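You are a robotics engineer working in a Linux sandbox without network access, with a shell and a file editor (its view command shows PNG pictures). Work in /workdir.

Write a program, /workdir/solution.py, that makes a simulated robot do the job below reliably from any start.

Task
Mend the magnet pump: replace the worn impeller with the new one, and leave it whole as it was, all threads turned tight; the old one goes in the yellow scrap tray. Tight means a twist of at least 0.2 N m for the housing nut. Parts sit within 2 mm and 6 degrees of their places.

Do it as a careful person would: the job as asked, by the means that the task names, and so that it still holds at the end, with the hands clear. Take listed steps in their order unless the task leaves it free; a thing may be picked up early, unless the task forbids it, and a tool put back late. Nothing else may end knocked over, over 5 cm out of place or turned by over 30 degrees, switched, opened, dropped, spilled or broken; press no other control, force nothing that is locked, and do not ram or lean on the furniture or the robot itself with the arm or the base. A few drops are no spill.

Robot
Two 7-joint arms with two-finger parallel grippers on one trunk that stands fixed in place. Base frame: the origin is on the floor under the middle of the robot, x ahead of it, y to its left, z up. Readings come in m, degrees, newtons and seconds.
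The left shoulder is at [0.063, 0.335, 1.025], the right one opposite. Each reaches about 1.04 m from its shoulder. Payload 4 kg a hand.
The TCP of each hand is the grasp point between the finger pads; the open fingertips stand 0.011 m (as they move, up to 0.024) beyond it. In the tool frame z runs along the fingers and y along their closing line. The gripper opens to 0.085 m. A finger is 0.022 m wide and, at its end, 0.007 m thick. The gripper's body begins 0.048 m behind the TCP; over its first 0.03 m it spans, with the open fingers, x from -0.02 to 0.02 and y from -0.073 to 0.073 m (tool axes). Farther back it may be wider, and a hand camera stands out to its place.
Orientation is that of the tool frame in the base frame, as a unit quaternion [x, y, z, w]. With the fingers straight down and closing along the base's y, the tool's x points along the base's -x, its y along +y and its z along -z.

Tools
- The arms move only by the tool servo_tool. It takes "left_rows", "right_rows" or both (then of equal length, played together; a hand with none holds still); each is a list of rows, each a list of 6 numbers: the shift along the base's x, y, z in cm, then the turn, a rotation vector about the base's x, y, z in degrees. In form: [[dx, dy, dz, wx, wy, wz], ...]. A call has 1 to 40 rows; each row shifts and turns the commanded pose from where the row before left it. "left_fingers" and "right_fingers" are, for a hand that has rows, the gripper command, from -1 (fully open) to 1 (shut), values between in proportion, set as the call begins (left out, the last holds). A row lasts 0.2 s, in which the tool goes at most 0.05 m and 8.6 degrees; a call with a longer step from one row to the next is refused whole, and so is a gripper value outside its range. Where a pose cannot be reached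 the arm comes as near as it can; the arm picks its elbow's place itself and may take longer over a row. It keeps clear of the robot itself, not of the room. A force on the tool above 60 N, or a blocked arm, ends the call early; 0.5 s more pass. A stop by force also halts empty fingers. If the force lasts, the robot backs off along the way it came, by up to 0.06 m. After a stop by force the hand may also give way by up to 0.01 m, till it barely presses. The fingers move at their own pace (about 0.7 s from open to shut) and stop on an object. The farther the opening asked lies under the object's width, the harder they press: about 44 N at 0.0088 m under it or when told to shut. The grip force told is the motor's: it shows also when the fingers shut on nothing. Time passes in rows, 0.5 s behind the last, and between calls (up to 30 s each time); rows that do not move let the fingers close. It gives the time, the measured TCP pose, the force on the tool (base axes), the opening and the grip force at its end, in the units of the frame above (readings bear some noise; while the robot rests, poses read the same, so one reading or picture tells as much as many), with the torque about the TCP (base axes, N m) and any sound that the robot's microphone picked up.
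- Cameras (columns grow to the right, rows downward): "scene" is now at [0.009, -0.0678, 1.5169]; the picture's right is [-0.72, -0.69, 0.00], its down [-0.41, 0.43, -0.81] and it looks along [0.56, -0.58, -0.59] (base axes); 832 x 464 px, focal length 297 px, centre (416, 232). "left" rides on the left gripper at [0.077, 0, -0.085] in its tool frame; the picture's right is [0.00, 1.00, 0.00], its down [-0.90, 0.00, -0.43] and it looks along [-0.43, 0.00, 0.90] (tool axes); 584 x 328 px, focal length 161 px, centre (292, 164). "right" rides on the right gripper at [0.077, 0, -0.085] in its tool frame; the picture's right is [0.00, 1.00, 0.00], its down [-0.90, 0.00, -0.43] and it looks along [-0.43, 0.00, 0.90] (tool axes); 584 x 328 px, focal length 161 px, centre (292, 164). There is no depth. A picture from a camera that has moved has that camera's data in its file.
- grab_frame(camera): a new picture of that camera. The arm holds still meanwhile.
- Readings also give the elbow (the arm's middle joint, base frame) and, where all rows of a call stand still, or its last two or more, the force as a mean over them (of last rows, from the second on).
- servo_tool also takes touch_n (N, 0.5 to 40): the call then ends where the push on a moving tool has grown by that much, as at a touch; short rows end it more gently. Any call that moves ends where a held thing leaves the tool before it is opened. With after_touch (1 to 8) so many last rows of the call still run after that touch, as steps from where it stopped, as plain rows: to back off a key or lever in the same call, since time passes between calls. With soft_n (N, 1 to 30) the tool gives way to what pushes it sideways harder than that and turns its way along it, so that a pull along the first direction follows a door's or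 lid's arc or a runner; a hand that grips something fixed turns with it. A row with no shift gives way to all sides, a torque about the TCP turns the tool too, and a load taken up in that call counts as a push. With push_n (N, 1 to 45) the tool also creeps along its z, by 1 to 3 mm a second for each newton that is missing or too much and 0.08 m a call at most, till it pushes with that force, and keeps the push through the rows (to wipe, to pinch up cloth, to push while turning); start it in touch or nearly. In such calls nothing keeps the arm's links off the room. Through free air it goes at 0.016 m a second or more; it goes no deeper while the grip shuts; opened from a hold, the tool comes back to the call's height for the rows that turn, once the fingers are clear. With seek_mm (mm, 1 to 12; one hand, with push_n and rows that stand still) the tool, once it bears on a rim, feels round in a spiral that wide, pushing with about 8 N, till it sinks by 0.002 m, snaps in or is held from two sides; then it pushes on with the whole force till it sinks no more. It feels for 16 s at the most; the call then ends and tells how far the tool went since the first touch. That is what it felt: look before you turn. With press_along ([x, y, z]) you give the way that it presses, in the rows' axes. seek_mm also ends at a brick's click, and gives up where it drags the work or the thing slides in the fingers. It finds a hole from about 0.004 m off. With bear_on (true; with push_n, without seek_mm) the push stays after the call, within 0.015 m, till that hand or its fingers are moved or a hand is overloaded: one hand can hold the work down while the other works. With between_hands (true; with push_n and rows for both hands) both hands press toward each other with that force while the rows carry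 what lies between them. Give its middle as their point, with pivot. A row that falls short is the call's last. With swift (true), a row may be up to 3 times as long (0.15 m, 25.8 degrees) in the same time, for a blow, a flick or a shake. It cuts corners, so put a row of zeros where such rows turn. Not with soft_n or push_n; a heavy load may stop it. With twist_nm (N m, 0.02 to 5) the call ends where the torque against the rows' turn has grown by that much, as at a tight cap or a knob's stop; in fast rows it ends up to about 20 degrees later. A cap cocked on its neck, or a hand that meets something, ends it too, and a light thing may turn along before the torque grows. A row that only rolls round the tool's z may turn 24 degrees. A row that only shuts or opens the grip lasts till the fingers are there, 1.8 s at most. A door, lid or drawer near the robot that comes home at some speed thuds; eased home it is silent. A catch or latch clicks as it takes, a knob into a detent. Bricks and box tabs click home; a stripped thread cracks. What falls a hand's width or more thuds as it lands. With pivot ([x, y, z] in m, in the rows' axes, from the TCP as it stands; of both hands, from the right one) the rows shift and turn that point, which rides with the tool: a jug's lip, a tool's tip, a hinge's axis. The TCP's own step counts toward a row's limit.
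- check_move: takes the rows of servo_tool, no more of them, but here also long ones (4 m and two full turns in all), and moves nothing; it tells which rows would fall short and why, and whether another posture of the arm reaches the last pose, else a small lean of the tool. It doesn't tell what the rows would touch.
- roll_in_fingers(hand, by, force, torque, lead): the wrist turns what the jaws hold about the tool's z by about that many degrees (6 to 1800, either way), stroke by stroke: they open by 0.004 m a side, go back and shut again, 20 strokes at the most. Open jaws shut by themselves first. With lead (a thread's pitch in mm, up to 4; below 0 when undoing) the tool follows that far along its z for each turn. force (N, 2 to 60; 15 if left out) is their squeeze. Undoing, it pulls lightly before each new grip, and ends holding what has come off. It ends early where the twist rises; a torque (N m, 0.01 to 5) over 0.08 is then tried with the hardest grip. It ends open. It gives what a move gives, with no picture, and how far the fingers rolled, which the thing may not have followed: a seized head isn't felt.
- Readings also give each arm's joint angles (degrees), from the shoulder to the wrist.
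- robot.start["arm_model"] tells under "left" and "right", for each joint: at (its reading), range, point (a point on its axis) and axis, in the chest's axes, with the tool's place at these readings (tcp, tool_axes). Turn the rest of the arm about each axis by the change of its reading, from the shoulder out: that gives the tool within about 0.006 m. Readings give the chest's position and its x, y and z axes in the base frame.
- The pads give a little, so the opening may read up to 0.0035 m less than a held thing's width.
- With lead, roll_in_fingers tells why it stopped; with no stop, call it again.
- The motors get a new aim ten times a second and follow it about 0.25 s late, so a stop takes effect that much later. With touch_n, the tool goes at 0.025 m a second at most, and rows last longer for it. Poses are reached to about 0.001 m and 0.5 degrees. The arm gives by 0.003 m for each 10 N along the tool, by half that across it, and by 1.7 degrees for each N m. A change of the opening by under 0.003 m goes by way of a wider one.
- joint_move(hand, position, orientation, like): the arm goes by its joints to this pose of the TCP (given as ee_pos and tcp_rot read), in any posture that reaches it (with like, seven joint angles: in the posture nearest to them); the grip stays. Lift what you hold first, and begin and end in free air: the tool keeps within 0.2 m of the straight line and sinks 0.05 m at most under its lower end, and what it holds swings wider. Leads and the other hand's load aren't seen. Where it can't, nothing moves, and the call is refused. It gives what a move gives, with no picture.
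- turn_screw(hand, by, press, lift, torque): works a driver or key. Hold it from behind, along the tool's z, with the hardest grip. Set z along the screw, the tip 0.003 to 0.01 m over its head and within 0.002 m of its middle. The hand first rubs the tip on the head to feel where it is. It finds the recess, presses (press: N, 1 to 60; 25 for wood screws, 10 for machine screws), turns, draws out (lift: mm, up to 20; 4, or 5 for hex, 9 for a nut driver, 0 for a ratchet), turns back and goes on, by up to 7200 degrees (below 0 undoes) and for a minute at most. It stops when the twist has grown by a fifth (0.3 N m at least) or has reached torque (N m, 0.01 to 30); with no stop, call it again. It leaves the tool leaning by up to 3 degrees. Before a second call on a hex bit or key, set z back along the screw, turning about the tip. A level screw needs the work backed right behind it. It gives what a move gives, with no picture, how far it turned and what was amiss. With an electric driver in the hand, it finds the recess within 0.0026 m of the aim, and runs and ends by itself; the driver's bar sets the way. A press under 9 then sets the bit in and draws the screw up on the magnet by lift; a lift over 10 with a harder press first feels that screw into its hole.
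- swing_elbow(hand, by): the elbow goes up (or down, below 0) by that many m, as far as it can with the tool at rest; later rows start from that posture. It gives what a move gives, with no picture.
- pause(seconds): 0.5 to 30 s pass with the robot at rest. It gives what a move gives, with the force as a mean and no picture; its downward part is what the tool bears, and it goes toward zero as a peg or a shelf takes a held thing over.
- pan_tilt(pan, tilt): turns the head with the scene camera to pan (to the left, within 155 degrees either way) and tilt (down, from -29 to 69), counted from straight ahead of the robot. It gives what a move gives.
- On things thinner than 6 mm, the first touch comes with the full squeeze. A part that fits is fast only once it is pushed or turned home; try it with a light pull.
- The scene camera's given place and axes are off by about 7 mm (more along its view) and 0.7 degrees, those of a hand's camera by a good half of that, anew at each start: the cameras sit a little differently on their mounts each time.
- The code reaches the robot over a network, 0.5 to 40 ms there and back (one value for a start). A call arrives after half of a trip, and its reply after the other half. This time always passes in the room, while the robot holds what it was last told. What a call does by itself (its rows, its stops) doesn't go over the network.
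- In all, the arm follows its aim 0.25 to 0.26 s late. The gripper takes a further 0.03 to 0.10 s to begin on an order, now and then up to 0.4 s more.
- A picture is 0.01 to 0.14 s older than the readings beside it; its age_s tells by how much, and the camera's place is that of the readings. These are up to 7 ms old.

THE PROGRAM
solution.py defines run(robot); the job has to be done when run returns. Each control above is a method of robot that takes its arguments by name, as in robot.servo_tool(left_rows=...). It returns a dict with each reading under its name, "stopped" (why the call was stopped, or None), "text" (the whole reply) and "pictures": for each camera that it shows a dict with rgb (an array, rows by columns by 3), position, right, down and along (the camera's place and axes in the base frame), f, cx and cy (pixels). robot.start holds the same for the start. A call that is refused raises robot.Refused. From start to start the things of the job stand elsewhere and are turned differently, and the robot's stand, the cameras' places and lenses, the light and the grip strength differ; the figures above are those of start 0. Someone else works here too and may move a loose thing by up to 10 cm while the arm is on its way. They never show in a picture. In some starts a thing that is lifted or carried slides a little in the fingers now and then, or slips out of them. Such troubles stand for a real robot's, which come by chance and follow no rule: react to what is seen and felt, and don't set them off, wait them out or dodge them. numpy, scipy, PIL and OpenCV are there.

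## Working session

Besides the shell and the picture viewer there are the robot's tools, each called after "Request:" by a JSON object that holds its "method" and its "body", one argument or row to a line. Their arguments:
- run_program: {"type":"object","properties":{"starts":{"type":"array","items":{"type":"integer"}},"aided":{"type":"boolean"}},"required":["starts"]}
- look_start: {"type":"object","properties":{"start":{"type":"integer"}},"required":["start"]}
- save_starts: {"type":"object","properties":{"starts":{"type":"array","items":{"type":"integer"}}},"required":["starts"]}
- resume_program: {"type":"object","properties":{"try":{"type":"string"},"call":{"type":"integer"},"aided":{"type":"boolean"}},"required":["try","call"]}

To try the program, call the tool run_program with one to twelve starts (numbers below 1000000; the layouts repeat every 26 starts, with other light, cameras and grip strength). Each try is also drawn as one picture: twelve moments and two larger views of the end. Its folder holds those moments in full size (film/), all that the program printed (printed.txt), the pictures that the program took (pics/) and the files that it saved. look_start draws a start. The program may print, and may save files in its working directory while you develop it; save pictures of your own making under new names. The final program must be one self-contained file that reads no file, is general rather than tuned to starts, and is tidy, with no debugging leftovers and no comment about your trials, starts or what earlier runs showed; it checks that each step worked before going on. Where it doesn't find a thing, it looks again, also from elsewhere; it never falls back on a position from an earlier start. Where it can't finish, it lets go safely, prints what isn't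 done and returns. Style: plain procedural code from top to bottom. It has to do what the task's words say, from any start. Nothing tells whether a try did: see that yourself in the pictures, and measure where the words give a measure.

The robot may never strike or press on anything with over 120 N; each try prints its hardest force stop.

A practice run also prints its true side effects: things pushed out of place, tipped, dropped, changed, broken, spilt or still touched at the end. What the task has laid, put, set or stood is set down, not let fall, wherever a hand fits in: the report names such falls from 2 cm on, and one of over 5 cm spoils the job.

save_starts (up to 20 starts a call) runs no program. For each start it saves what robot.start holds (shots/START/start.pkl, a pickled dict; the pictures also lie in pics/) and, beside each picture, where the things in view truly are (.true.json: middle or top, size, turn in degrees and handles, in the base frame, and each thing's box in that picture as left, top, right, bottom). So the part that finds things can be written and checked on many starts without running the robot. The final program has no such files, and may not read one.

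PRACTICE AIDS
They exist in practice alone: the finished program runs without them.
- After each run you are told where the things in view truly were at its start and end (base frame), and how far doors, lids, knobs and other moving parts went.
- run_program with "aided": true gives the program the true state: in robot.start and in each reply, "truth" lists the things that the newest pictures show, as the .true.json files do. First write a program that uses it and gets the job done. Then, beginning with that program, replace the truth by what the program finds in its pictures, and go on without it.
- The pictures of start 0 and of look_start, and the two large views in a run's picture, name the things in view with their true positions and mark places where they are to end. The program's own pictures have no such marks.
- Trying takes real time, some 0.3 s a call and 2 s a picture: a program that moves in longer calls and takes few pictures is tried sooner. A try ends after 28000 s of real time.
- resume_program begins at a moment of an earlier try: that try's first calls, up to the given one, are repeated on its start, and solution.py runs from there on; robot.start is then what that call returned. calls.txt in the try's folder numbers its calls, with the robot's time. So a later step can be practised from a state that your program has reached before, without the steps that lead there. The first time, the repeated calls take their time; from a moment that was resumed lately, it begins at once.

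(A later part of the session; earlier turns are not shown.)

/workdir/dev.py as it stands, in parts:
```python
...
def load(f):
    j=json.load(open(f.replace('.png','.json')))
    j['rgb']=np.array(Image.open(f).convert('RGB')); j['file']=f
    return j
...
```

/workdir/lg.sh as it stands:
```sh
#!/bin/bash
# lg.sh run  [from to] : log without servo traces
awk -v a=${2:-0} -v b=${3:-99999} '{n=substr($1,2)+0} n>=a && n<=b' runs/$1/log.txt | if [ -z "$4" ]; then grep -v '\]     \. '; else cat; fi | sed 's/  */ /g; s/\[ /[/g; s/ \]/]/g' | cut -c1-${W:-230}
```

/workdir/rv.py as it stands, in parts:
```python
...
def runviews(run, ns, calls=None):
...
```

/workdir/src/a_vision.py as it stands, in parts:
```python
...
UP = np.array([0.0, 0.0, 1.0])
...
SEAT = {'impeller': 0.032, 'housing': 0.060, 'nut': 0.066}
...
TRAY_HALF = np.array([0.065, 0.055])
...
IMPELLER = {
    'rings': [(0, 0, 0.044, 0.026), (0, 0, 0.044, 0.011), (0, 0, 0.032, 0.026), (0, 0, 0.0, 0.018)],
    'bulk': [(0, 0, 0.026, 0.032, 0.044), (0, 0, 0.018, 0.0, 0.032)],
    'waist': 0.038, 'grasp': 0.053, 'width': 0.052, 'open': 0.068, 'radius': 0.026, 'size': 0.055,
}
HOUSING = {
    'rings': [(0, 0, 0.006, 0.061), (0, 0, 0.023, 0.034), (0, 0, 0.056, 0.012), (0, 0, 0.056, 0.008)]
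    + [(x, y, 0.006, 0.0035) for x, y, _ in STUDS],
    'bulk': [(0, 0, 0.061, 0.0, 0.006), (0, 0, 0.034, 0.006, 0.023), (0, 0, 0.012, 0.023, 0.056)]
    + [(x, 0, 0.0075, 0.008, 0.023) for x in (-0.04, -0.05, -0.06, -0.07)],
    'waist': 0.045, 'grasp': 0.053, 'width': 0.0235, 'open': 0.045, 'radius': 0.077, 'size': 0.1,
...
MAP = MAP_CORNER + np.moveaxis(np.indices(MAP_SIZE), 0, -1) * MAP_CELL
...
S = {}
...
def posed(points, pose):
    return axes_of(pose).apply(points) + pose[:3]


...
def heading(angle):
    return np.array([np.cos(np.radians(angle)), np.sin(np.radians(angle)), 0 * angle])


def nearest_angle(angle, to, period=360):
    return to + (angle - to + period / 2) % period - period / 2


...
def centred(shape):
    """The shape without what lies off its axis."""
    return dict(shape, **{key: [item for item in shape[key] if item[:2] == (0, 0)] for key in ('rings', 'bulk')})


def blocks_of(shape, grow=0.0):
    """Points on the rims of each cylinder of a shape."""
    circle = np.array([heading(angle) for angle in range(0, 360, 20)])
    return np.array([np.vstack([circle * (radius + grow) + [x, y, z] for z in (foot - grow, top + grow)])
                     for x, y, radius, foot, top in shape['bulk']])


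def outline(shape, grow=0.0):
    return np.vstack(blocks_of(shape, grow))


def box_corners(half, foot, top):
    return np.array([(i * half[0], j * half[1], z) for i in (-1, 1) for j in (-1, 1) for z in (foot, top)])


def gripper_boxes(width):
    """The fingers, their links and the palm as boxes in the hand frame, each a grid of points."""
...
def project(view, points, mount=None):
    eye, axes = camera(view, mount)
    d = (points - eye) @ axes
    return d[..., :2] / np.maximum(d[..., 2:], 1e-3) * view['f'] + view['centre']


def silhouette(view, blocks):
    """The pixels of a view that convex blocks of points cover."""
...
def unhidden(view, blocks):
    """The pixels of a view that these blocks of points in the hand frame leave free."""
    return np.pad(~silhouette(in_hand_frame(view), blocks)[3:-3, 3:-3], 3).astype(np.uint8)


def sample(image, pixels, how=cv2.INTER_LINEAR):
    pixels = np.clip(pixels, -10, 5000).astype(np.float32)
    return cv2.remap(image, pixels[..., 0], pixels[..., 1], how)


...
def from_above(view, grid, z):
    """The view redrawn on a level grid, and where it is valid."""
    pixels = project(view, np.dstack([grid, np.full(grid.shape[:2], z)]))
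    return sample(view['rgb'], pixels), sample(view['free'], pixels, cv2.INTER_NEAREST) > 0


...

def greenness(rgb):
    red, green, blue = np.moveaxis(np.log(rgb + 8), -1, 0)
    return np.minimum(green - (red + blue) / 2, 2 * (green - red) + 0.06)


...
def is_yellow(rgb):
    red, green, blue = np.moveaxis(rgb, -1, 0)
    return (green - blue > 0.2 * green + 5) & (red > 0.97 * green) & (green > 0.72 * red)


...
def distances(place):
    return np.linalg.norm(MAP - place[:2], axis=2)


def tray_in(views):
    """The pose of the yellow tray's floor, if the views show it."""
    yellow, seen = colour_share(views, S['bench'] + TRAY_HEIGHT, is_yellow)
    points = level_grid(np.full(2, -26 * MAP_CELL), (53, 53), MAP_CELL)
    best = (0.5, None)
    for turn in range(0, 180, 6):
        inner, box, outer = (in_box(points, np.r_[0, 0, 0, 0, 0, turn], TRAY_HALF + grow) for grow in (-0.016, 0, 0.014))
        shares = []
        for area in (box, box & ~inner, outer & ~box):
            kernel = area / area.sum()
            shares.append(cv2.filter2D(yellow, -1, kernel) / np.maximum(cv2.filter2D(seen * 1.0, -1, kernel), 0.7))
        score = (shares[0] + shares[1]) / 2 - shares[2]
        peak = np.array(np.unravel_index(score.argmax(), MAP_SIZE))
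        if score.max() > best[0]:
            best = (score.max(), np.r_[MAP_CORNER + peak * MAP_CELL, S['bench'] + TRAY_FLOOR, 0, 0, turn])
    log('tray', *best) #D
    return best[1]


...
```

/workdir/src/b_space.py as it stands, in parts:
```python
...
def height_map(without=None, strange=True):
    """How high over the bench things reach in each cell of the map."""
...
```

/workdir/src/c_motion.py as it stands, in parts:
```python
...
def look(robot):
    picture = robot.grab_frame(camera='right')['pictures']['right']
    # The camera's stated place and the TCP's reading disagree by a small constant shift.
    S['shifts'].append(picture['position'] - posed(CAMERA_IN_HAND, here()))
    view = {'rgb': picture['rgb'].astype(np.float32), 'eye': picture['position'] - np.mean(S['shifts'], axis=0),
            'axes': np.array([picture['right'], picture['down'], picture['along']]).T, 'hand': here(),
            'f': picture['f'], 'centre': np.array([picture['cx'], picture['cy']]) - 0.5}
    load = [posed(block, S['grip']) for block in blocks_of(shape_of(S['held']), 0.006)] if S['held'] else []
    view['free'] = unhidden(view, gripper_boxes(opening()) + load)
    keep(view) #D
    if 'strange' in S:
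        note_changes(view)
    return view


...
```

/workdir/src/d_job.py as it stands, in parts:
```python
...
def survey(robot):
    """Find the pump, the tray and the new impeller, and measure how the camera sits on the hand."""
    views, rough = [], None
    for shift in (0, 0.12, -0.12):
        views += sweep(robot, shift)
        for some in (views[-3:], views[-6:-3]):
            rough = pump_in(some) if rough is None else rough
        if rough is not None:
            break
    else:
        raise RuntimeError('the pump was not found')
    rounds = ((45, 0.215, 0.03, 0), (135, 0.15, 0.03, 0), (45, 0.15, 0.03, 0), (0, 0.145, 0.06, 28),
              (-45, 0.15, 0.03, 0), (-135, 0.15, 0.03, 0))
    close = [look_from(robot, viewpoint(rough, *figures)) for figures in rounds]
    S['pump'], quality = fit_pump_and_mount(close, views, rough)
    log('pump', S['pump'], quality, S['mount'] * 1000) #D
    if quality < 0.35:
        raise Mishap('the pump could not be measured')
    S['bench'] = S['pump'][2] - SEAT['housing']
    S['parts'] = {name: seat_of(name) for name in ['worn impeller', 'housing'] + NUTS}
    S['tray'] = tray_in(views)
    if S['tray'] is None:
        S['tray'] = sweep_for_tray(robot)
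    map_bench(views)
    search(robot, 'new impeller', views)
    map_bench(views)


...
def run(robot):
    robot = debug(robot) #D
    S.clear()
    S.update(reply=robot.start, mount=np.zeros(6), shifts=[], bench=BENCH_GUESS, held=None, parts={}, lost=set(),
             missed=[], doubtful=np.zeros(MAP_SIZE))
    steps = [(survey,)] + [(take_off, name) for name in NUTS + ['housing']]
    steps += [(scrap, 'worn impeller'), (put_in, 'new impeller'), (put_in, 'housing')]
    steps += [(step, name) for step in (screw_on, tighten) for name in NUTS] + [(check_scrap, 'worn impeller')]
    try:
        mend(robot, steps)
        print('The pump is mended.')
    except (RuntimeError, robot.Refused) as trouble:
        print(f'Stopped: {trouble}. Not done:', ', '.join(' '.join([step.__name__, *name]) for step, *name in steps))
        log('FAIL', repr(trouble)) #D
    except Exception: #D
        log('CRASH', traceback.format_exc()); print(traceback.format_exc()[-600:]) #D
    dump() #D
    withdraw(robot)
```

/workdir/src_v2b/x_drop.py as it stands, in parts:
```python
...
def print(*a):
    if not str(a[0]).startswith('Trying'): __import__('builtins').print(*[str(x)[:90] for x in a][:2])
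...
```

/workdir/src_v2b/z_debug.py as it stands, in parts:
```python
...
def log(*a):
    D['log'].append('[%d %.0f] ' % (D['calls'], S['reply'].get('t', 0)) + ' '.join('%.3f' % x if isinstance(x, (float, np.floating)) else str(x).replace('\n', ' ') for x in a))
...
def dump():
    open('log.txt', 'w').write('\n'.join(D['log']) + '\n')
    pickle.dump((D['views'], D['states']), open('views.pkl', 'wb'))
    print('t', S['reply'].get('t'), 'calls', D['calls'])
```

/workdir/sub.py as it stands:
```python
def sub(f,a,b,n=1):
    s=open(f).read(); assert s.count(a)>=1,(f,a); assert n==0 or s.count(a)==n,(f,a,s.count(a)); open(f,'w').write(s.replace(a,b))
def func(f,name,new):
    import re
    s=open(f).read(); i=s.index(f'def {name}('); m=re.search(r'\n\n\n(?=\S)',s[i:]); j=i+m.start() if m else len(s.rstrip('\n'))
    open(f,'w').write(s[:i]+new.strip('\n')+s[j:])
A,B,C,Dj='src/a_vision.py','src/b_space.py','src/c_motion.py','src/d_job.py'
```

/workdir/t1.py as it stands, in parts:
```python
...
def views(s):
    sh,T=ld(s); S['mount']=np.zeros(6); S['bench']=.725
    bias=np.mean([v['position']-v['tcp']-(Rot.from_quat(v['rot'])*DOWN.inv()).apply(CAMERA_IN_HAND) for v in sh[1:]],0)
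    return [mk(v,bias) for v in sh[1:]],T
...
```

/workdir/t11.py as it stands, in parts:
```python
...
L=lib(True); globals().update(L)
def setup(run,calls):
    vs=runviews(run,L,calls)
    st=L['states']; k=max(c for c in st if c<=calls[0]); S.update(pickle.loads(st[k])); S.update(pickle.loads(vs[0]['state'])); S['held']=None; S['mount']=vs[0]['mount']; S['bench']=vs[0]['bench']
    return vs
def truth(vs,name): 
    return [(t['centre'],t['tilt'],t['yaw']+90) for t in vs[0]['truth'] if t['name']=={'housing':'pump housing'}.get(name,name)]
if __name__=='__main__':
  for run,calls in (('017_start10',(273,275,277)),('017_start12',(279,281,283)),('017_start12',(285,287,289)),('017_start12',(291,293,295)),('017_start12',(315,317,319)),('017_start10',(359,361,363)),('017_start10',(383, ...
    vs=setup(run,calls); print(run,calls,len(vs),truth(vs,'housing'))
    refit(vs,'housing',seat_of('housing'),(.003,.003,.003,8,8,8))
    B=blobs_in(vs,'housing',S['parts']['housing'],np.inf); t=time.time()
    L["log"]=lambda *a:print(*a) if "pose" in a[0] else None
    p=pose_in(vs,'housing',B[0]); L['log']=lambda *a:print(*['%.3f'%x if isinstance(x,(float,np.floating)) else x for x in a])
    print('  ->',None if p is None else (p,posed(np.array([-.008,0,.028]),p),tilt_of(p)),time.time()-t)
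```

View /tmp/m.png

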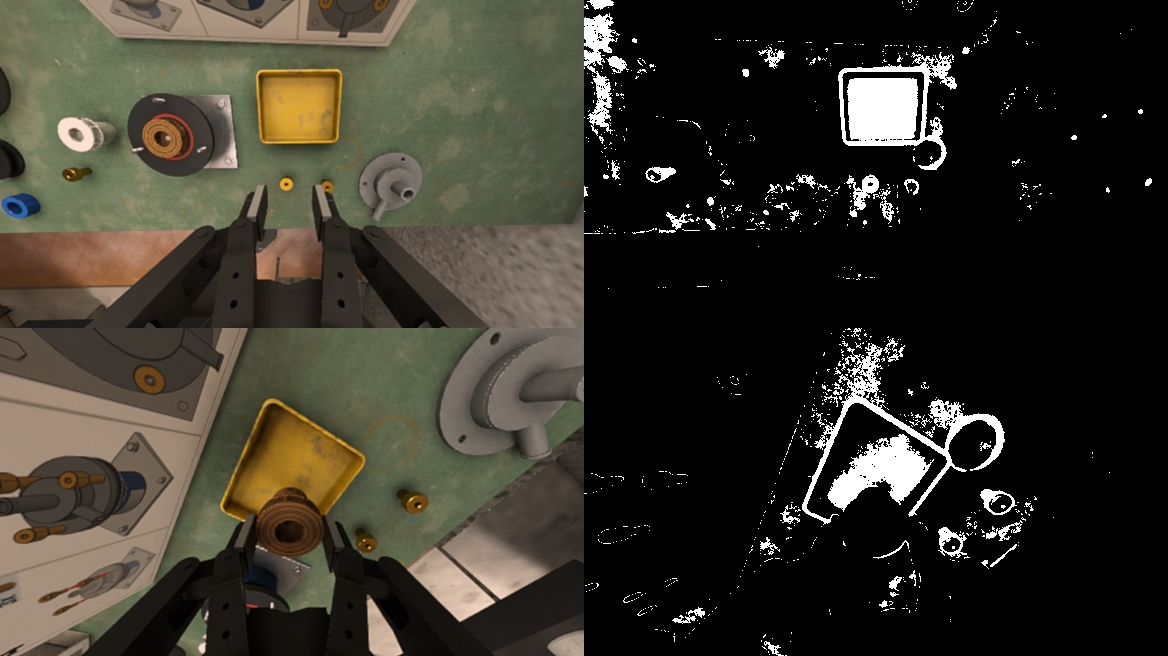

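```bash
cd /workdir && cat > t19.py <<'EOF'
from t11 import *
import os
L['log']=lambda *a:None
out={}
for d in sorted(glob.glob('runs/0[12][0-9]_start*')):
    run=os.path.basename(d)
    if run[:3] not in('017','019','020','021') or not os.path.exists(d+'/views.pkl'): continue
    V,st=pickle.load(open(d+'/views.pkl','rb')); ks=sorted(st); 
    if len(ks)<2: continue
    calls=[v['call'] for v in V if v['call']<=ks[1]]
    vs=runviews(run,L,calls); S.update(pickle.loads(st[ks[1]]))
    tt=[t for v in vs for t in v['truth'] if t['name']=='scrap tray'][0]
    tray=np.r_[tt['centre'][:2],.729,0,0,tt['yaw']+90]
    close=vs[6:12] if len(vs)<20 else vs[6:12]
    pts=posed(np.array([[heading(a)*r+z*UP for a in range(0,360,10)] for r,z in ((0.025,0.023),(0.042,0.006),(0.057,0.006))]).reshape(-1,3),S['pump'])[None]
    g=np.vstack([sample(v['rgb'],project(v,pts))[0][sample(v['free'],project(v,pts),cv2.INTER_NEAREST)[0]>0] for v in close])
    ratio=np.median(np.log(g+1)-np.log(g[:,1:2]+1),axis=0)
    T=[];Bn=[]
    for v in vs[:6]:
        m=silhouette(v,[posed(box_corners(TRAY_HALF-0.006,0,0.024),tray)])&(v['free']>0); T.append(v['rgb'][m])
        img,val=from_above(v,MAP,S['bench']); Bn.append(img[val&(distances(S['pump'])<.3)&~S['off bench']&(height_map()==0)])
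    T=np.vstack(T);Bn=np.vstack(Bn)
    f=lambda X,k:np.percentile((X[:,1]/X[:,0].clip(1)*np.exp(k*ratio[0])),[10,50,90]).round(2)
    h=lambda X,k:np.percentile((X[:,2]/X[:,1].clip(1)*np.exp(-k*ratio[2])),[10,50,90]).round(2)
    print(run,'grey',np.median(g,0).round(),np.exp(ratio[[0,2]]).round(2),'tray g/r',f(T,0),'->',f(T,1),'b/g',h(T,1),'| bench g/r',f(Bn,0)[1],'->',f(Bn,1),'b/g',h(Bn,1),flush=True)
EOF
python3 t19.py
```

```text
017_start1 grey [242. 245. 235.] [0.99 0.96] tray g/r [0.78 1.   1.01] -> [0.78 0.99 1.  ] b/g [0.26 0.61 0.82] | bench g/r 1.14 -> [1.02 1.13 1.2 ] b/g [0.82 0.84 0.92]
017_start10 grey [117. 117. 115.] [0.99 1.01] tray g/r [0.75 0.83 0.92] -> [0.75 0.82 0.91] b/g [0.18 0.37 0.61] | bench g/r 1.17 -> [1.08 1.15 1.2 ] b/g [0.81 0.83 0.85]
017_start12 grey [190. 202. 212.] [0.93 1.05] tray g/r [0.85 0.96 1.07] -> [0.79 0.9  1.  ] b/g [0.24 0.5  0.78] | bench g/r 1.22 -> [1.07 1.14 1.18] b/g [0.85 0.87 0.89]
017_start18 grey [219. 229. 241.] [0.95 1.05] tray g/r [0.83 1.   1.  ] -> [0.79 0.94 0.95] b/g [0.22 0.58 0.8 ] | bench g/r 1.17 -> [1.01 1.11 1.16] b/g [0.88 0.9  0.95]
017_start3 grey [209. 208. 208.] [1.   1.01] tray g/r [0.81 0.96 1.02] -> [0.81 0.96 1.01] b/g [0.29 0.53 0.74] | bench g/r 1.13 -> [1.06 1.13 1.17] b/g [0.84 0.86 0.88]
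017_start8 grey [204. 208. 209.] [0.98 1.01] tray g/r [0.83 0.98 1.03] -> [0.81 0.96 1.01] b/g [0.29 0.6  0.78] | bench g/r 1.14 -> [1.05 1.11 1.16] b/g [0.83 0.86 0.89]
019_start0 grey [160. 163. 168.] [0.97 1.03] tray g/r [0.75 0.88 0.97] -> [0.73 0.86 0.95] b/g [0.14 0.41 0.58] | bench g/r 1.18 -> [1.07 1.15 1.19] b/g [0.81 0.83 0.85]
019_start11 grey [131. 135. 136.] [0.96 1.03] tray g/r [0.79 0.86 0.94] -> [0.76 0.83 0.9 ] b/g [0.27 0.35 0.57] | bench g/r 1.2 -> [1.08 1.15 1.2 ] b/g [0.8  0.83 0.85]
019_start13 grey [189. 180. 169.] [1.03 0.95] tray g/r [0.76 0.94 1.  ] -> [0.79 0.97 1.03] b/g [0.24 0.55 0.75] | bench g/r 1.1 -> [1.06 1.13 1.18] b/g [0.82 0.84 0.87]
019_start14 grey [130. 132. 122.] [0.99 0.94] tray g/r [0.76 0.83 0.89] -> [0.75 0.82 0.88] b/g [0.15 0.35 0.51] | bench g/r 1.17 -> [1.08 1.15 1.2 ] b/g [0.8  0.82 0.85]
019_start15 grey [139. 145. 146.] [0.96 1.03] tray g/r [0.8  0.85 1.04] -> [0.76 0.82 1.  ] b/g [0.21 0.38 0.76] | bench g/r 1.21 -> [1.07 1.15 1.2 ] b/g [0.81 0.83 0.85]
019_start16 grey [212. 220. 230.] [0.96 1.05] tray g/r [0.86 0.98 1.  ] -> [0.82 0.94 0.97] b/g [0.27 0.5  0.67] | bench g/r 1.16 -> [1.03 1.11 1.16] b/g [0.85 0.88 0.92]
019_start2 grey [113. 129. 140.] [0.87 1.1 ] tray g/r [0.86 0.92 0.95] -> [0.75 0.8  0.83] b/g [0.19 0.33 0.47] | bench g/r 1.33 -> [1.07 1.16 1.22] b/g [0.81 0.82 0.85]
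019_start4 grey [196. 214. 229.] [0.91 1.06] tray g/r [0.87 1.   1.01] -> [0.8  0.91 0.92] b/g [0.18 0.53 0.75] | bench g/r 1.24 -> [1.   1.13 1.18] b/g [0.83 0.85 0.89]
019_start5 grey [195. 195. 199.] [0.99 1.04] tray g/r [0.8  0.94 1.  ] -> [0.79 0.93 0.99] b/g [0.3  0.55 0.78] | bench g/r 1.13 -> [1.06 1.12 1.17] b/g [0.84 0.86 0.89]
019_start6 grey [193. 199. 206.] [0.96 1.04] tray g/r [0.81 1.   1.02] -> [0.78 0.96 0.98] b/g [0.2  0.63 0.82] | bench g/r 1.16 -> [1.05 1.12 1.17] b/g [0.84 0.86 0.89]
019_start7 grey [121. 132. 142.] [0.92 1.1 ] tray g/r [0.83 0.88 0.91] -> [0.76 0.81 0.83] b/g [0.19 0.36 0.47] | bench g/r 1.27 -> [1.07 1.16 1.21] b/g [0.81 0.83 0.85]
019_start9 grey [191. 192. 190.] [1.   1.01] tray g/r [0.79 0.94 1.  ] -> [0.79 0.93 1.  ] b/g [0.28 0.53 0.72] | bench g/r 1.13 -> [1.04 1.13 1.17] b/g [0.83 0.86 0.89]
020_start0 grey [158. 161. 166.] [0.97 1.03] tray g/r [0.75 0.88 0.97] -> [0.73 0.86 0.95] b/g [0.14 0.42 0.59] | bench g/r 1.18 -> [1.07 1.15 1.19] b/g [0.81 0.83 0.85]
020_start11 grey [130. 135. 136.] [0.96 1.03] tray g/r [0.79 0.86 0.94] -> [0.76 0.83 0.9 ] b/g [0.27 0.35 0.57] | bench g/r 1.2 -> [1.08 1.15 1.2 ] b/g [0.8  0.83 0.85]
020_start13 grey [187. 180. 168.] [1.03 0.95] tray g/r [0.76 0.94 1.  ] -> [0.78 0.97 1.03] b/g [0.25 0.55 0.75] | bench g/r 1.1 -> [1.05 1.13 1.17] b/g [0.82 0.84 0.87]
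020_start14 grey [131. 133. 122.] [0.99 0.94] tray g/r [0.76 0.83 0.89] -> [0.74 0.82 0.88] b/g [0.15 0.35 0.51] | bench g/r 1.17 -> [1.07 1.15 1.2 ] b/g [0.8  0.82 0.85]
020_start15 grey [139. 145. 146.] [0.96 1.03] tray g/r [0.8  0.85 1.04] -> [0.76 0.81 1.  ] b/g [0.22 0.38 0.75] | bench g/r 1.21 -> [1.07 1.16 1.21] b/g [0.81 0.83 0.85]
020_start17 grey [216. 218. 221.] [0.99 1.02] tray g/r [0.83 0.97 1.01] -> [0.82 0.96 1.01] b/g [0.31 0.64 0.8 ] | bench g/r 1.11 -> [1.03 1.1  1.15] b/g [0.84 0.88 0.92]
020_start2 grey [113. 129. 141.] [0.87 1.1 ] tray g/r [0.86 0.92 0.95] -> [0.75 0.8  0.83] b/g [0.19 0.33 0.47] | bench g/r 1.33 -> [1.07 1.16 1.22] b/g [0.81 0.82 0.85]
020_start3 grey [208. 208. 208.] [1.   1.02] tray g/r [0.81 0.96 1.02] -> [0.81 0.96 1.01] b/g [0.28 0.52 0.75] | bench g/r 1.13 -> [1.06 1.13 1.17] b/g [0.84 0.86 0.88]
020_start5 grey [195. 194. 199.] [0.99 1.04] tray g/r [0.8  0.94 1.  ] -> [0.8  0.93 1.  ] b/g [0.29 0.55 0.79] | bench g/r 1.13 -> [1.06 1.12 1.17] b/g [0.84 0.86 0.89]
020_start7 grey [121. 132. 142.] [0.92 1.1 ] tray g/r [0.83 0.88 0.91] -> [0.76 0.81 0.83] b/g [0.19 0.36 0.47] | bench g/r 1.27 -> [1.07 1.16 1.21] b/g [0.81 0.83 0.85]
020_start8 grey [204. 208. 209.] [0.98 1.01] tray g/r [0.83 0.98 1.04] -> [0.81 0.96 1.01] b/g [0.29 0.6  0.77] | bench g/r 1.14 -> [1.05 1.11 1.16] b/g [0.83 0.86 0.89]
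020_start9 grey [194. 194. 192.] [1.   1.01] tray g/r [0.79 0.93 1.  ] -> [0.79 0.93 1.  ] b/g [0.28 0.53 0.7 ] | bench g/r 1.13 -> [1.04 1.13 1.17] b/g [0.83 0.86 0.89]
021_start22 grey [127. 134. 143.] [0.93 1.09] tray g/r [0.83 0.9  0.98] -> [0.78 0.84 0.91] b/g [0.17 0.4  0.6 ] | bench g/r 1.22 -> [1.04 1.14 1.2 ] b/g [0.82 0.84 0.86]
021_start24 grey [195. 191. 182.] [1.01 0.97] tray g/r [0.78 0.92 1.  ] -> [0.79 0.93 1.01] b/g [0.25 0.52 0.77] | bench g/r 1.12 -> [1.07 1.13 1.18] b/g [0.82 0.84 0.87]
021_start25 grey [148. 154. 151.] [0.96 1.  ] tray g/r [0.82 0.89 1.04] -> [0.78 0.85 1.  ] b/g [0.23 0.37 0.77] | bench g/r 1.19 -> [1.07 1.15 1.19] b/g [0.81 0.84 0.86]
021_start27 grey [123. 121. 126.] [1.   1.06] tray g/r [0.76 0.81 0.98] -> [0.77 0.82 0.99] b/g [0.25 0.36 0.77] | bench g/r 1.15 -> [1.07 1.16 1.21] b/g [0.81 0.83 0.85]
021_start29 grey [122. 112. 100.] [1.09 0.92] tray g/r [0.71 0.76 0.88] -> [0.77 0.82 0.96] b/g [0.22 0.36 0.66] | bench g/r 1.07 -> [1.09 1.16 1.21] b/g [0.8  0.82 0.84]
021_start31 grey [204. 208. 218.] [0.97 1.05] tray g/r [0.84 0.97 1.04] -> [0.81 0.95 1.01] b/g [0.3  0.58 0.8 ] | bench g/r 1.15 -> [1.06 1.12 1.17] b/g [0.86 0.88 0.9 ]
021_start33 grey [201. 200. 194.] [1.   0.98] tray g/r [0.78 0.93 1.  ] -> [0.77 0.92 1.  ] b/g [0.18 0.34 0.48] | bench g/r 1.15 -> [1.04 1.14 1.19] b/g [0.8  0.83 0.87]
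021_start35 grey [214. 219. 217.] [0.97 1.  ] tray g/r [0.81 0.99 1.  ] -> [0.79 0.96 0.97] b/g [0.26 0.56 0.77] | bench g/r 1.16 -> [1.04 1.13 1.18] b/g [0.82 0.85 0.88]
021_start37 grey [194. 202. 201.] [0.96 1.01] tray g/r [0.82 0.95 1.  ] -> [0.79 0.9  0.96] b/g [0.26 0.44 0.73] | bench g/r 1.19 -> [1.06 1.14 1.18] b/g [0.83 0.85 0.87]
021_start39 grey [163. 162. 166.] [0.99 1.03] tray g/r [0.78 0.88 1.  ] -> [0.78 0.87 0.99] b/g [0.24 0.43 0.75] | bench g/r 1.15 -> [1.06 1.14 1.19] b/g [0.82 0.84 0.86]
021_start41 grey [122. 130. 132.] [0.94 1.04] tray g/r [0.81 0.86 1.08] -> [0.76 0.81 1.01] b/g [0.2  0.38 0.78] | bench g/r 1.24 -> [1.07 1.16 1.21] b/g [0.81 0.82 0.85]
021_start43 grey [141. 140. 141.] [0.99 1.02] tray g/r [0.78 0.86 0.98] -> [0.78 0.85 0.97] b/g [0.24 0.38 0.72] | bench g/r 1.15 -> [1.06 1.14 1.19] b/g [0.81 0.83 0.85]
```

```bash
cd /workdir && python3 - <<'EOF'
from sub import *
sub(A,'''def greenness(rgb):''','''def grey_gains(views):
    """The gains of red, green and blue that make the housing look grey in these views of the closed pump."""
    points = posed(outline(centred(HOUSING), -0.002), S['pump'])[None]
    colours = np.log(np.vstack([sample(view['rgb'], project(view, points))[0] for view in views]) + 1)
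    cast = np.median(colours - colours.mean(1, keepdims=True), axis=0)
    return np.exp(cast.max() - cast).astype(np.float32)


def balanced(rgb):
    return np.minimum(rgb * S['gains'], 255).astype(np.float32)


def greenness(rgb):''')
sub(A,"(green > 0.72 * red)","(green > 0.69 * red)")
sub(C,"""view = {'rgb': picture['rgb'].astype(np.float32), 'eye'""","""view = {'rgb': balanced(picture['rgb']), 'eye'""")
sub(Dj,'''    S['bench'] = S['pump'][2] - SEAT['housing']
''','''    S['bench'], gains = S['pump'][2] - SEAT['housing'], grey_gains(close)
    S['gains'] = S['gains'] * gains
    log('gains', S['gains']) #D
    views = [dict(view, rgb=np.minimum(view['rgb'] * gains, 255)) for view in views]
''')
sub(Dj,"missed=[], doubtful","missed=[], gains=np.ones(3), doubtful")
sub(A,'''def balanced(rgb):
    return np.minimum(rgb * S['gains'], 255).astype(np.float32)''','''def balanced(rgb, gains):
    return np.minimum(rgb * gains, 255).astype(np.float32)''')
sub(A,"return np.exp(cast.max() - cast).astype(np.float32)","return np.exp(cast.max() - cast)")
sub(C,"balanced(picture['rgb'])","balanced(picture['rgb'], S['gains'])")
sub(Dj,"rgb=np.minimum(view['rgb'] * gains, 255))","rgb=balanced(view['rgb'], gains))")
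s=open('t11.py').read()
s=s.replace("""S['bench']=vs[0]['bench']
    return vs""","""S['bench']=vs[0]['bench']
    if 'gains' not in S or run[:3]<'022':
        S['gains'],S['greenness']=gains_of(run); S['mount']=vs[0]['mount']; S['bench']=vs[0]['bench']
    for v in vs: v['rgb']=balanced(v['rgb'],S['gains'])
    return vs
def gains_of(run):
    import os
    f=f'runs/{run}/gains.pkl'
    if not os.path.exists(f):
        V,st=pickle.load(open(f'runs/{run}/views.pkl','rb')); ks=sorted(st); keep=dict(S)
        vs=runviews(run,L,[v['call'] for v in V[:12]]); S.update(pickle.loads(st[ks[1]])); g=grey_gains(vs[6:12])
        pictures=[from_above(dict(v,rgb=balanced(v['rgb'],g)),MAP,S['bench']) for v in vs[:6]]; near=distances(S['pump'])<.3
        gr=np.percentile(np.concatenate([greenness(rgb[valid&near]) for rgb,valid in pictures]),60)
        pickle.dump((g,gr),open(f,'wb')); S.clear(); S.update(keep)
    return pickle.load(open(f,'rb'))""")
open('t11.py','w').write(s)
EOF
cat > t20.py <<'EOF'
from t11 import *
import os,re
R=[]; L['log']=lambda *a:R.append(a)
for d in sorted(glob.glob('runs/0[12][0-9]_start*')):
    run=os.path.basename(d)
    if run[:3] not in('017','021') and run not in ('019_start2','019_start14','019_start0','019_start13'): continue
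    V,st=pickle.load(open(d+'/views.pkl','rb')); ks=sorted(st)
    calls=[int(m) for m in re.findall(r'\[(\d+) \d+\] tray',open(d+'/log.txt').read())]; calls=[c for c in calls if c>ks[1]][:3]
    first=[v['call'] for v in V[:6]]; out=[]
    for cs in [first]+[[c] for c in calls]:
        vs=setup(run,cs) if cs is not first else setup(run,[ks[1]+1 if 0 else V[14]['call']]) and None
        if vs is None:
            vs=runviews(run,L,first); S.update(pickle.loads(st[ks[1]])); S['gains'],S['greenness']=gains_of(run)
            for v in vs: v['rgb']=balanced(v['rgb'],S['gains'])
        if cs is not first and vs[0]['held']:
            v=vs[0]; v['free']=unhidden(v,gripper_boxes(v['width'])+[posed(b,v['grip']) for b in blocks_of(IMPELLER,.006)])
        tt=[t for v in vs for t in v['truth'] if t['name']=='scrap tray']
        p=tray_in(vs); out.append('%.2f'%R[-1][1]+('' if p is None or not tt else ' (%.0f,%.0f,%.0f)'%(*((p[:2]-tt[0]['centre'][:2])*1000),nearest_angle(p[5]-tt[0]['yaw']-90,0,180))))
    print(run,S['gains'].round(2),'%.3f'%S['greenness'],*out,sep='  ',flush=True)
EOF
python3 - <<'EOF'
s=open('/workdir/t20.py').read()
s=s.replace("vs=setup(run,cs) if cs is not first else setup(run,[ks[1]+1 if 0 else V[14]['call']]) and None","vs=setup(run,cs) if cs is not first else None")
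open('/workdir/t20.py','w').write(s)
EOF
python3 t20.py; python3 t13.py | cut -c1-120
```

```text
017_start1  [1.01 1.   1.03]  0.136  0.71 (-2,0,-90)  0.74 (-10,0,-90)  0.83 (-6,0,-90)  0.82 (2,0,-90)
017_start10  [1.03 1.01 1.  ]  0.147  0.71 (-1,0,-88)  0.70 (-1,0,-88)  0.72 (-1,0,-88)  0.67 (-1,0,-88)
017_start12  [1.12 1.05 1.  ]  0.127  0.77 (-2,0,-90)  0.85 (-2,0,-90)  0.88 (-2,0,-90)  0.77 (2,0,-90)
017_start18  [1.09 1.04 1.  ]  0.078  0.67 (-2,0,88)  0.77 (-2,0,88)  0.68 (2,-4,88)  0.83 (-2,0,88)
017_start3  [1.02 1.01 1.  ]  0.124  0.78 (-2,0,-90)  0.88 (-2,0,-90)  0.79 (6,0,-90)  0.82 (2,0,-90)
017_start8  [1.04 1.01 1.  ]  0.119  0.78 (-2,0,-90)  0.87 (-2,0,-90)  0.81 (6,0,-90)  0.84 (-2,0,-90)
019_start0  [1.06 1.03 1.  ]  0.148  0.63 (0,-1,88)  0.76 (0,-1,88)  0.76 (0,-1,88)  0.71 (0,-1,88)
019_start13  [1.   1.03 1.08]  0.133  0.73 (2,0,-90)
019_start14  [1.01 1.   1.06]  0.154  0.74 (-1,-1,88)  0.87 (-1,-1,88)  0.79 (-1,-1,88)  0.69 (-1,-5,-86)
019_start2  [1.26 1.1  1.  ]  0.152  0.62 (1,0,-90)  0.77 (1,0,-90)  0.75 (-3,0,-90)  0.66 (5,0,-90)
021_start22  [1.16 1.09 1.  ]  0.136  0.68 (0,0,-87)  0.79 (0,0,-87)  0.68 (0,-4,-87)  0.76 (0,0,-87)
021_start24  [1.   1.01 1.04]  0.139  0.72 (2,0,-90)  0.86 (2,0,-90)  0.84 (2,0,-90)  0.85 (-2,0,-90)
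021_start25  [1.05 1.   1.  ]  0.145  0.76 (-2,0,-90)  0.87 (-2,0,-90)  0.79 (6,0,-90)  0.81 (-2,0,-90)
021_start27  [1.05 1.06 1.  ]  0.150  0.68 (-2,0,-90)  0.84 (-2,0,-90)  0.80 (6,0,-90)  0.77 (-6,0,-90)
021_start29  [1.   1.08 1.17]  0.153  0.68 (-2,0,-90)  0.85 (2,0,-90)  0.73 (2,0,-90)  0.87 (-2,0,-90)
021_start31  [1.08 1.05 1.  ]  0.112  0.80 (-2,0,-90)  0.89 (-2,0,-90)  0.83 (6,0,-90)  0.85 (-2,0,-90)
021_start33  [1.01 1.   1.01]  0.146  0.61 (-2,-2,-87)  0.78 (-2,-2,87)  0.74 (2,2,87)  0.72 (-2,-2,87)
021_start35  [1.03 1.   1.  ]  0.128  0.71 (0,1,-88)  0.75 (-4,-3,86)  0.81 (0,1,-88)  0.80 (-4,-3,86)
021_start37  [1.05 1.01 1.  ]  0.135  0.73 (-2,-1,-88)  0.82 (-2,-1,-88)  0.76 (6,-1,86)  0.81 (-2,-1,-88)
021_start39  [1.04 1.03 1.  ]  0.133  0.72 (-2,0,-90)  0.84 (2,0,-90)  0.75 (6,0,-90)  0.78 (-6,0,-90)
021_start41  [1.11 1.04 1.  ]  0.153  0.73 (-1,0,89)  0.87 (-1,0,89)  0.73 (3,0,89)  0.82 (-1,0,89)
021_start43  [1.03 1.01 1.  ]  0.142  0.70 (-2,0,-90)  0.86 (-2,0,-90)  0.77 (6,0,-90)  0.78 (-2,0,-90)
017_start10 273 housing 0 (array([ 0.2,  0.3, -0.7]), 0) 0.78 5.0
017_start12 285 housing 53 (array([ 0.1, -0.4,  1.1]), 53) 0.79 8.9
017_start12 291 housing 53 (array([ 0.2, -0.2,  0.7]), 53) 0.79 8.5
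017_start12 315 housing 53 (array([10.5,  6.2, -2.8]), 54) 0.73 8.3
017_start10 359 housing 23 (array([ 0.5,  0.7, -0.6]), 23) 0.77 7.9
017_start10 383 housing 23 (array([ 0.5,  0.5, -0.3]), 23) 0.78 8.2
017_start10 365 housing 23 (array([ 0.4,  0.7, -0.4]), 23) 0.76 8.4
017_start12 949 third nut 73 (array([0.3, 0.3, 0.3]), 70) 0.77 3.2
017_start12 799 housing 0 (array([-0.3, -0.1,  0.6]), 0) 0.91 8.3
017_start1 466 second nut 0 (array([0.6, 0.4, 0.4]), 1) 0.85 2.0
017_start18 29 new impeller 0 (array([ 0.2, -0.2, -0.2]), 1) 0.8 3.6
020_start17 314 new impeller 75 (array([ 0. , -0.1,  0.6]), 77) 0.69 3.7
020_start17 141 first nut 90 (array([-0.4, -0.7, -0.5]), 92) 0.59 3.1
020_start2 358 first nut 90 (array([0.2, 0.3, 0.6]), 80) 0.59 2.0
020_start8 200 first nut 74 (array([ 0.7,  0. , -0.9]), 76) 0.75 2.2
```

```bash
cd /workdir && python3 - <<'EOF'
from sub import *
sub(A,"    best = (0.5, None)\n    for turn","    best = (0.42, None)\n    for turn")
EOF
n=$(grep -E "MARK tighten first" runs/021_start37/log.txt | grep -oE "^\[[0-9]+" | tr -d '['); W=230 ./lg.sh 021_start37 $n $((n+14)) 1 | cut -c1-260; python3 hist.py 021_start37 "housing nut" 330 720 | cut -c1-200 | tail -22; cat src/x_tight.py; cat hist.py; grep -hE "cal|twist" runs/018_start3/log.txt | cut -c1-200 | head -50
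```

```text
[652 1263] refit third nut [0.6929 -0.3067 0.7898 -0.0593 -0.2254 -0.0027] 0.878 1.000 -0.018
[652 1263] refit third nut [0.6929 -0.3067 0.7907 0.3905 -0.1528 -0.0027] 0.635 1.000 -0.017
[652 1263] refit third nut [0.69 -0.3068 0.7944 -0.122 6.8539 -0.0027] 0.632 0.970 -0.014
[652 1263] over seat third nut [0.1438 -0.018 -1.1778 -0.0593 -0.2254 0.] 0.878
[652 1263] MARK tighten first nut
[653 1265] . 8 [67.3 47.3 -0. -0.4 -0. 22.7] {'fingers': 0.22} @ [761.2 -258.4 849.9 0.2 0.1 230.5] F [-0.3, 0.7, 0.4] M -0.050 w 0.033 
[654 1266] . 1 [-0.9 -0.9 -0.3 -0.1 -0.1 0.2] @ [760.1 -259. 850. 0.2 0.1 230.5] F [-0.3, 1.0, -0.2] M 0.000 w 0.033 
[655 1267] . 5 [-0.2 -0.7 -16.5 -0.2 -0.1 0.3] {'touch_n': 5} @ [759.1 -260.4 833.7 -0.4 -0.2 231.] F [0.2, 0.5, -0.2] M 0.010 w 0.033 
[656 1268] . 1 [0.5 0.5 -0.1 0.3 0.1 -0.2] @ [760.4 -260.7 833.6 0.2 0.1 230.9] F [0.9, -0.7, 0.5] M 0.000 w 0.033 
[657 1269] . 1 [-0.4 0.7 -0.1 -0.1 -0.1 -0.1] @ [759.1 -260. 832.8 0.2 0.1 230.9] F [-0.3, 0.2, -0.4] M 0.000 w 0.033 
[658 1270] . 1 [0.5 0.2 0.5 -0.1 -0.1 -0.1] @ [760.4 -259.2 832.9 -0.4 -0.3 230.4] F [-0.2, -0.3, 0.1] M 0.020 w 0.033 
[659 1270] . 1 [-0.4 -0.4 0.4 0.3 0.2 0.2] @ [759.1 -260.1 833.2 -0.2 0.2 230.6] F [-1.0, 0.2, -0.2] M 0.000 w 0.033 
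[660 1271] . 1 [0.5 0.2 0.2 0.1 -0.1 0.1] @ [759.4 -260. 834. 0.4 0. 230.9] F [0.0, 0.4, 0.2] M -0.040 w 0.033 
[661 1276] . 40 [0. 0. 0. -0.1 0.6 -90.] {'wist_nm': 0.37, 'fingers': 1.0} @ [759.9 -260. 834. 0.1 -0.1 216.5] F [0.9, 1.0, -0.1] M -0.170 w 0.025 STOP stopped in row 11 (right hand): the torque grew by the amount asked; the comma
[661 1276] twist first nut 0.370 1 30.760 39.200
[662 1277] . 3 [0. 0. 0. 0. 0. 0.] {'fingers': 0.22} @ [759.9 -260. 834. 0.1 -0.1 216.6] F [0.25, 0.23, -0.23] M -0.030 w 0.033 
[663 1278] . 1 [0. 0. 16. 0. 0. 0.] @ [759.4 -259.9 850.7 0.1 -0.1 216.6] F [0.4, 0.0, -0.9] M -0.030 w 0.033 
[664 1280] . 7 [0.5 0.2 -1.2 -0.2 0. 14.1] {'fingers': 0.22} @ [759.7 -259.5 850.4 -0. 0.1 230.9] F [-0.3, 0.3, 0.1] M 0.000 w 0.033 
[665 1281] . 1 [0.1 -0.2 -0.6 0. -0.1 -0.1] @ [759.6 -259.7 849.5 -0. 0.1 230.9] F [-1.2, 0.0, -0.6] M 0.000 w 0.033 
[666 1282] . 5 [0.3 -0. -16. 0. -0.1 -0.2] {'touch_n': 5} @ [759.9 -260.2 832.8 -0. 0.1 230.9] F [0.1, 1.1, 0.6] M 0.000 w 0.033 
382 None [((0.613, -0.383, 0.739), 0), ((0.617, -0.134, 0.739), 0), ((0.7, -0.114, 0.736), 74)]
402 first nut [((0.613, -0.383, 0.739), 0), ((0.617, -0.134, 0.739), 0), ((0.7, -0.113, 0.756), 74)]
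408 None [((0.613, -0.383, 0.739), 0), ((0.617, -0.134, 0.739), 0), ((0.757, -0.126, 0.739), 180)]
426 first nut [((0.613, -0.383, 0.739), 0), ((0.617, -0.134, 0.739), 0), ((0.758, -0.126, 0.74), 179)]
428 first nut [((0.613, -0.383, 0.739), 0), ((0.617, -0.134, 0.739), 0), ((0.758, -0.127, 0.76), 179)]
430 first nut [((0.613, -0.383, 0.739), 0), ((0.617, -0.134, 0.739), 0), ((0.639, -0.06, 0.808), 124)]
437 None [((0.613, -0.383, 0.739), 0), ((0.617, -0.134, 0.739), 0), ((0.626, -0.056, 0.736), 73)]
459 first nut [((0.613, -0.383, 0.739), 0), ((0.617, -0.134, 0.739), 0), ((0.625, -0.057, 0.736), 73)]
461 first nut [((0.613, -0.383, 0.739), 0), ((0.617, -0.134, 0.739), 0), ((0.625, -0.057, 0.756), 73)]
463 first nut [((0.613, -0.383, 0.739), 0), ((0.617, -0.134, 0.739), 0), ((0.636, -0.062, 0.806), 1)]
470 None [((0.613, -0.383, 0.739), 0), ((0.617, -0.134, 0.739), 0), ((0.635, -0.062, 0.739), 0)]
482 first nut [((0.613, -0.383, 0.739), 0), ((0.617, -0.134, 0.739), 0), ((0.635, -0.062, 0.759), 0)]
484 first nut [((0.613, -0.383, 0.739), 0), ((0.617, -0.134, 0.739), 0), ((0.759, -0.26, 0.83), 0)]
536 None [((0.613, -0.383, 0.739), 0), ((0.617, -0.134, 0.739), 0), ((0.76, -0.26, 0.805), 0)]
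544 second nut [((0.613, -0.383, 0.739), 0), ((0.617, -0.134, 0.74), 0), ((0.76, -0.26, 0.805), 0)]
546 second nut [((0.613, -0.383, 0.739), 0), ((0.618, -0.133, 0.759), 0), ((0.76, -0.26, 0.805), 0)]
548 second nut [((0.613, -0.383, 0.739), 0), ((0.694, -0.213, 0.831), 0), ((0.76, -0.26, 0.805), 0)]
596 None [((0.613, -0.383, 0.739), 0), ((0.693, -0.213, 0.805), 0), ((0.76, -0.26, 0.805), 0)]
603 third nut [((0.613, -0.384, 0.74), 0), ((0.693, -0.213, 0.805), 0), ((0.76, -0.26, 0.805), 0)]
605 third nut [((0.612, -0.383, 0.76), 0), ((0.693, -0.213, 0.805), 0), ((0.76, -0.26, 0.805), 0)]
607 third nut [((0.693, -0.213, 0.805), 0), ((0.695, -0.307, 0.83), 0), ((0.76, -0.26, 0.805), 0)]
652 None [((0.693, -0.307, 0.805), 0), ((0.693, -0.213, 0.805), 0), ((0.76, -0.26, 0.805), 0)]
def nut_yaw(robot, name):
    look(robot); seat = seat_of(name)
    return [t['yaw'] for t in D['truth'] if t['name'] == 'housing nut' and apart(t['centre'], seat) < .01][0]
def slow(robot, name, step, n):
    out = []
    for _ in range(n):
        servo(robot, roll_rows(step, 3)); m = S['reply']['right_ft_torque'][2]
        out.append('%.2f@%d' % (m, nut_yaw(robot, name)))
    log('SLOW', name, step, *out)
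def mend(robot, steps):
    get_ready(robot); survey(robot)
    for name, twist in zip(NUTS, (0.3, 0.37, 0.44)):
        reach_round_nut(robot, name, 0, -40); set_fingers(robot, 0)
        log('ORIG', name, nut_yaw(robot, name), S['reply']['right_gripper_force'])
        slow(robot, name, 3, 6)
        servo(robot, roll_rows(80, 8)); log('LOOSE', nut_yaw(robot, name))
        wind_back(robot, over_stud(name, 0, 96))
        snug = servo(robot, STILL * 2 + roll_rows(-STROKE), 0.02, twist_nm=0.12); log('SNUG', snug, nut_yaw(robot, name))
        wind_back(robot, over_stud(name, 0, 45))
        hit = servo(robot, STILL * 4 + roll_rows(-90, 2.5), 0, twist_nm=twist)
        log('TIGHT', twist, hit, swing_of(here()), S['reply']['right_ft_torque'][2], nut_yaw(robot, name), S['reply']['stopped'])
        set_fingers(robot, NUT_FREE); log('OPEN', nut_yaw(robot, name)); set_fingers(robot, 0)
        slow(robot, name, 3, 6)
        slow(robot, name, -3, 14)
        set_fingers(robot, NUT_FREE); move(robot, raised(here(), 0.016))
import sys,pickle,numpy as np
V,_=pickle.load(open(f'runs/{sys.argv[1]}/views.pkl','rb')); name=sys.argv[2]; a,b=(int(x) for x in sys.argv[3:5]) if len(sys.argv)>3 else (0,99999)
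last=None
for v in V:
    if not a<=v['call']<=b: continue
    T=sorted((tuple(np.round(t['centre'],3).tolist()),t.get('tilt')) for t in v['truth'] if name in t['name'] and 'centre' in t)
    if T!=last: print(v['call'],v['held'],T)
    last=T
```

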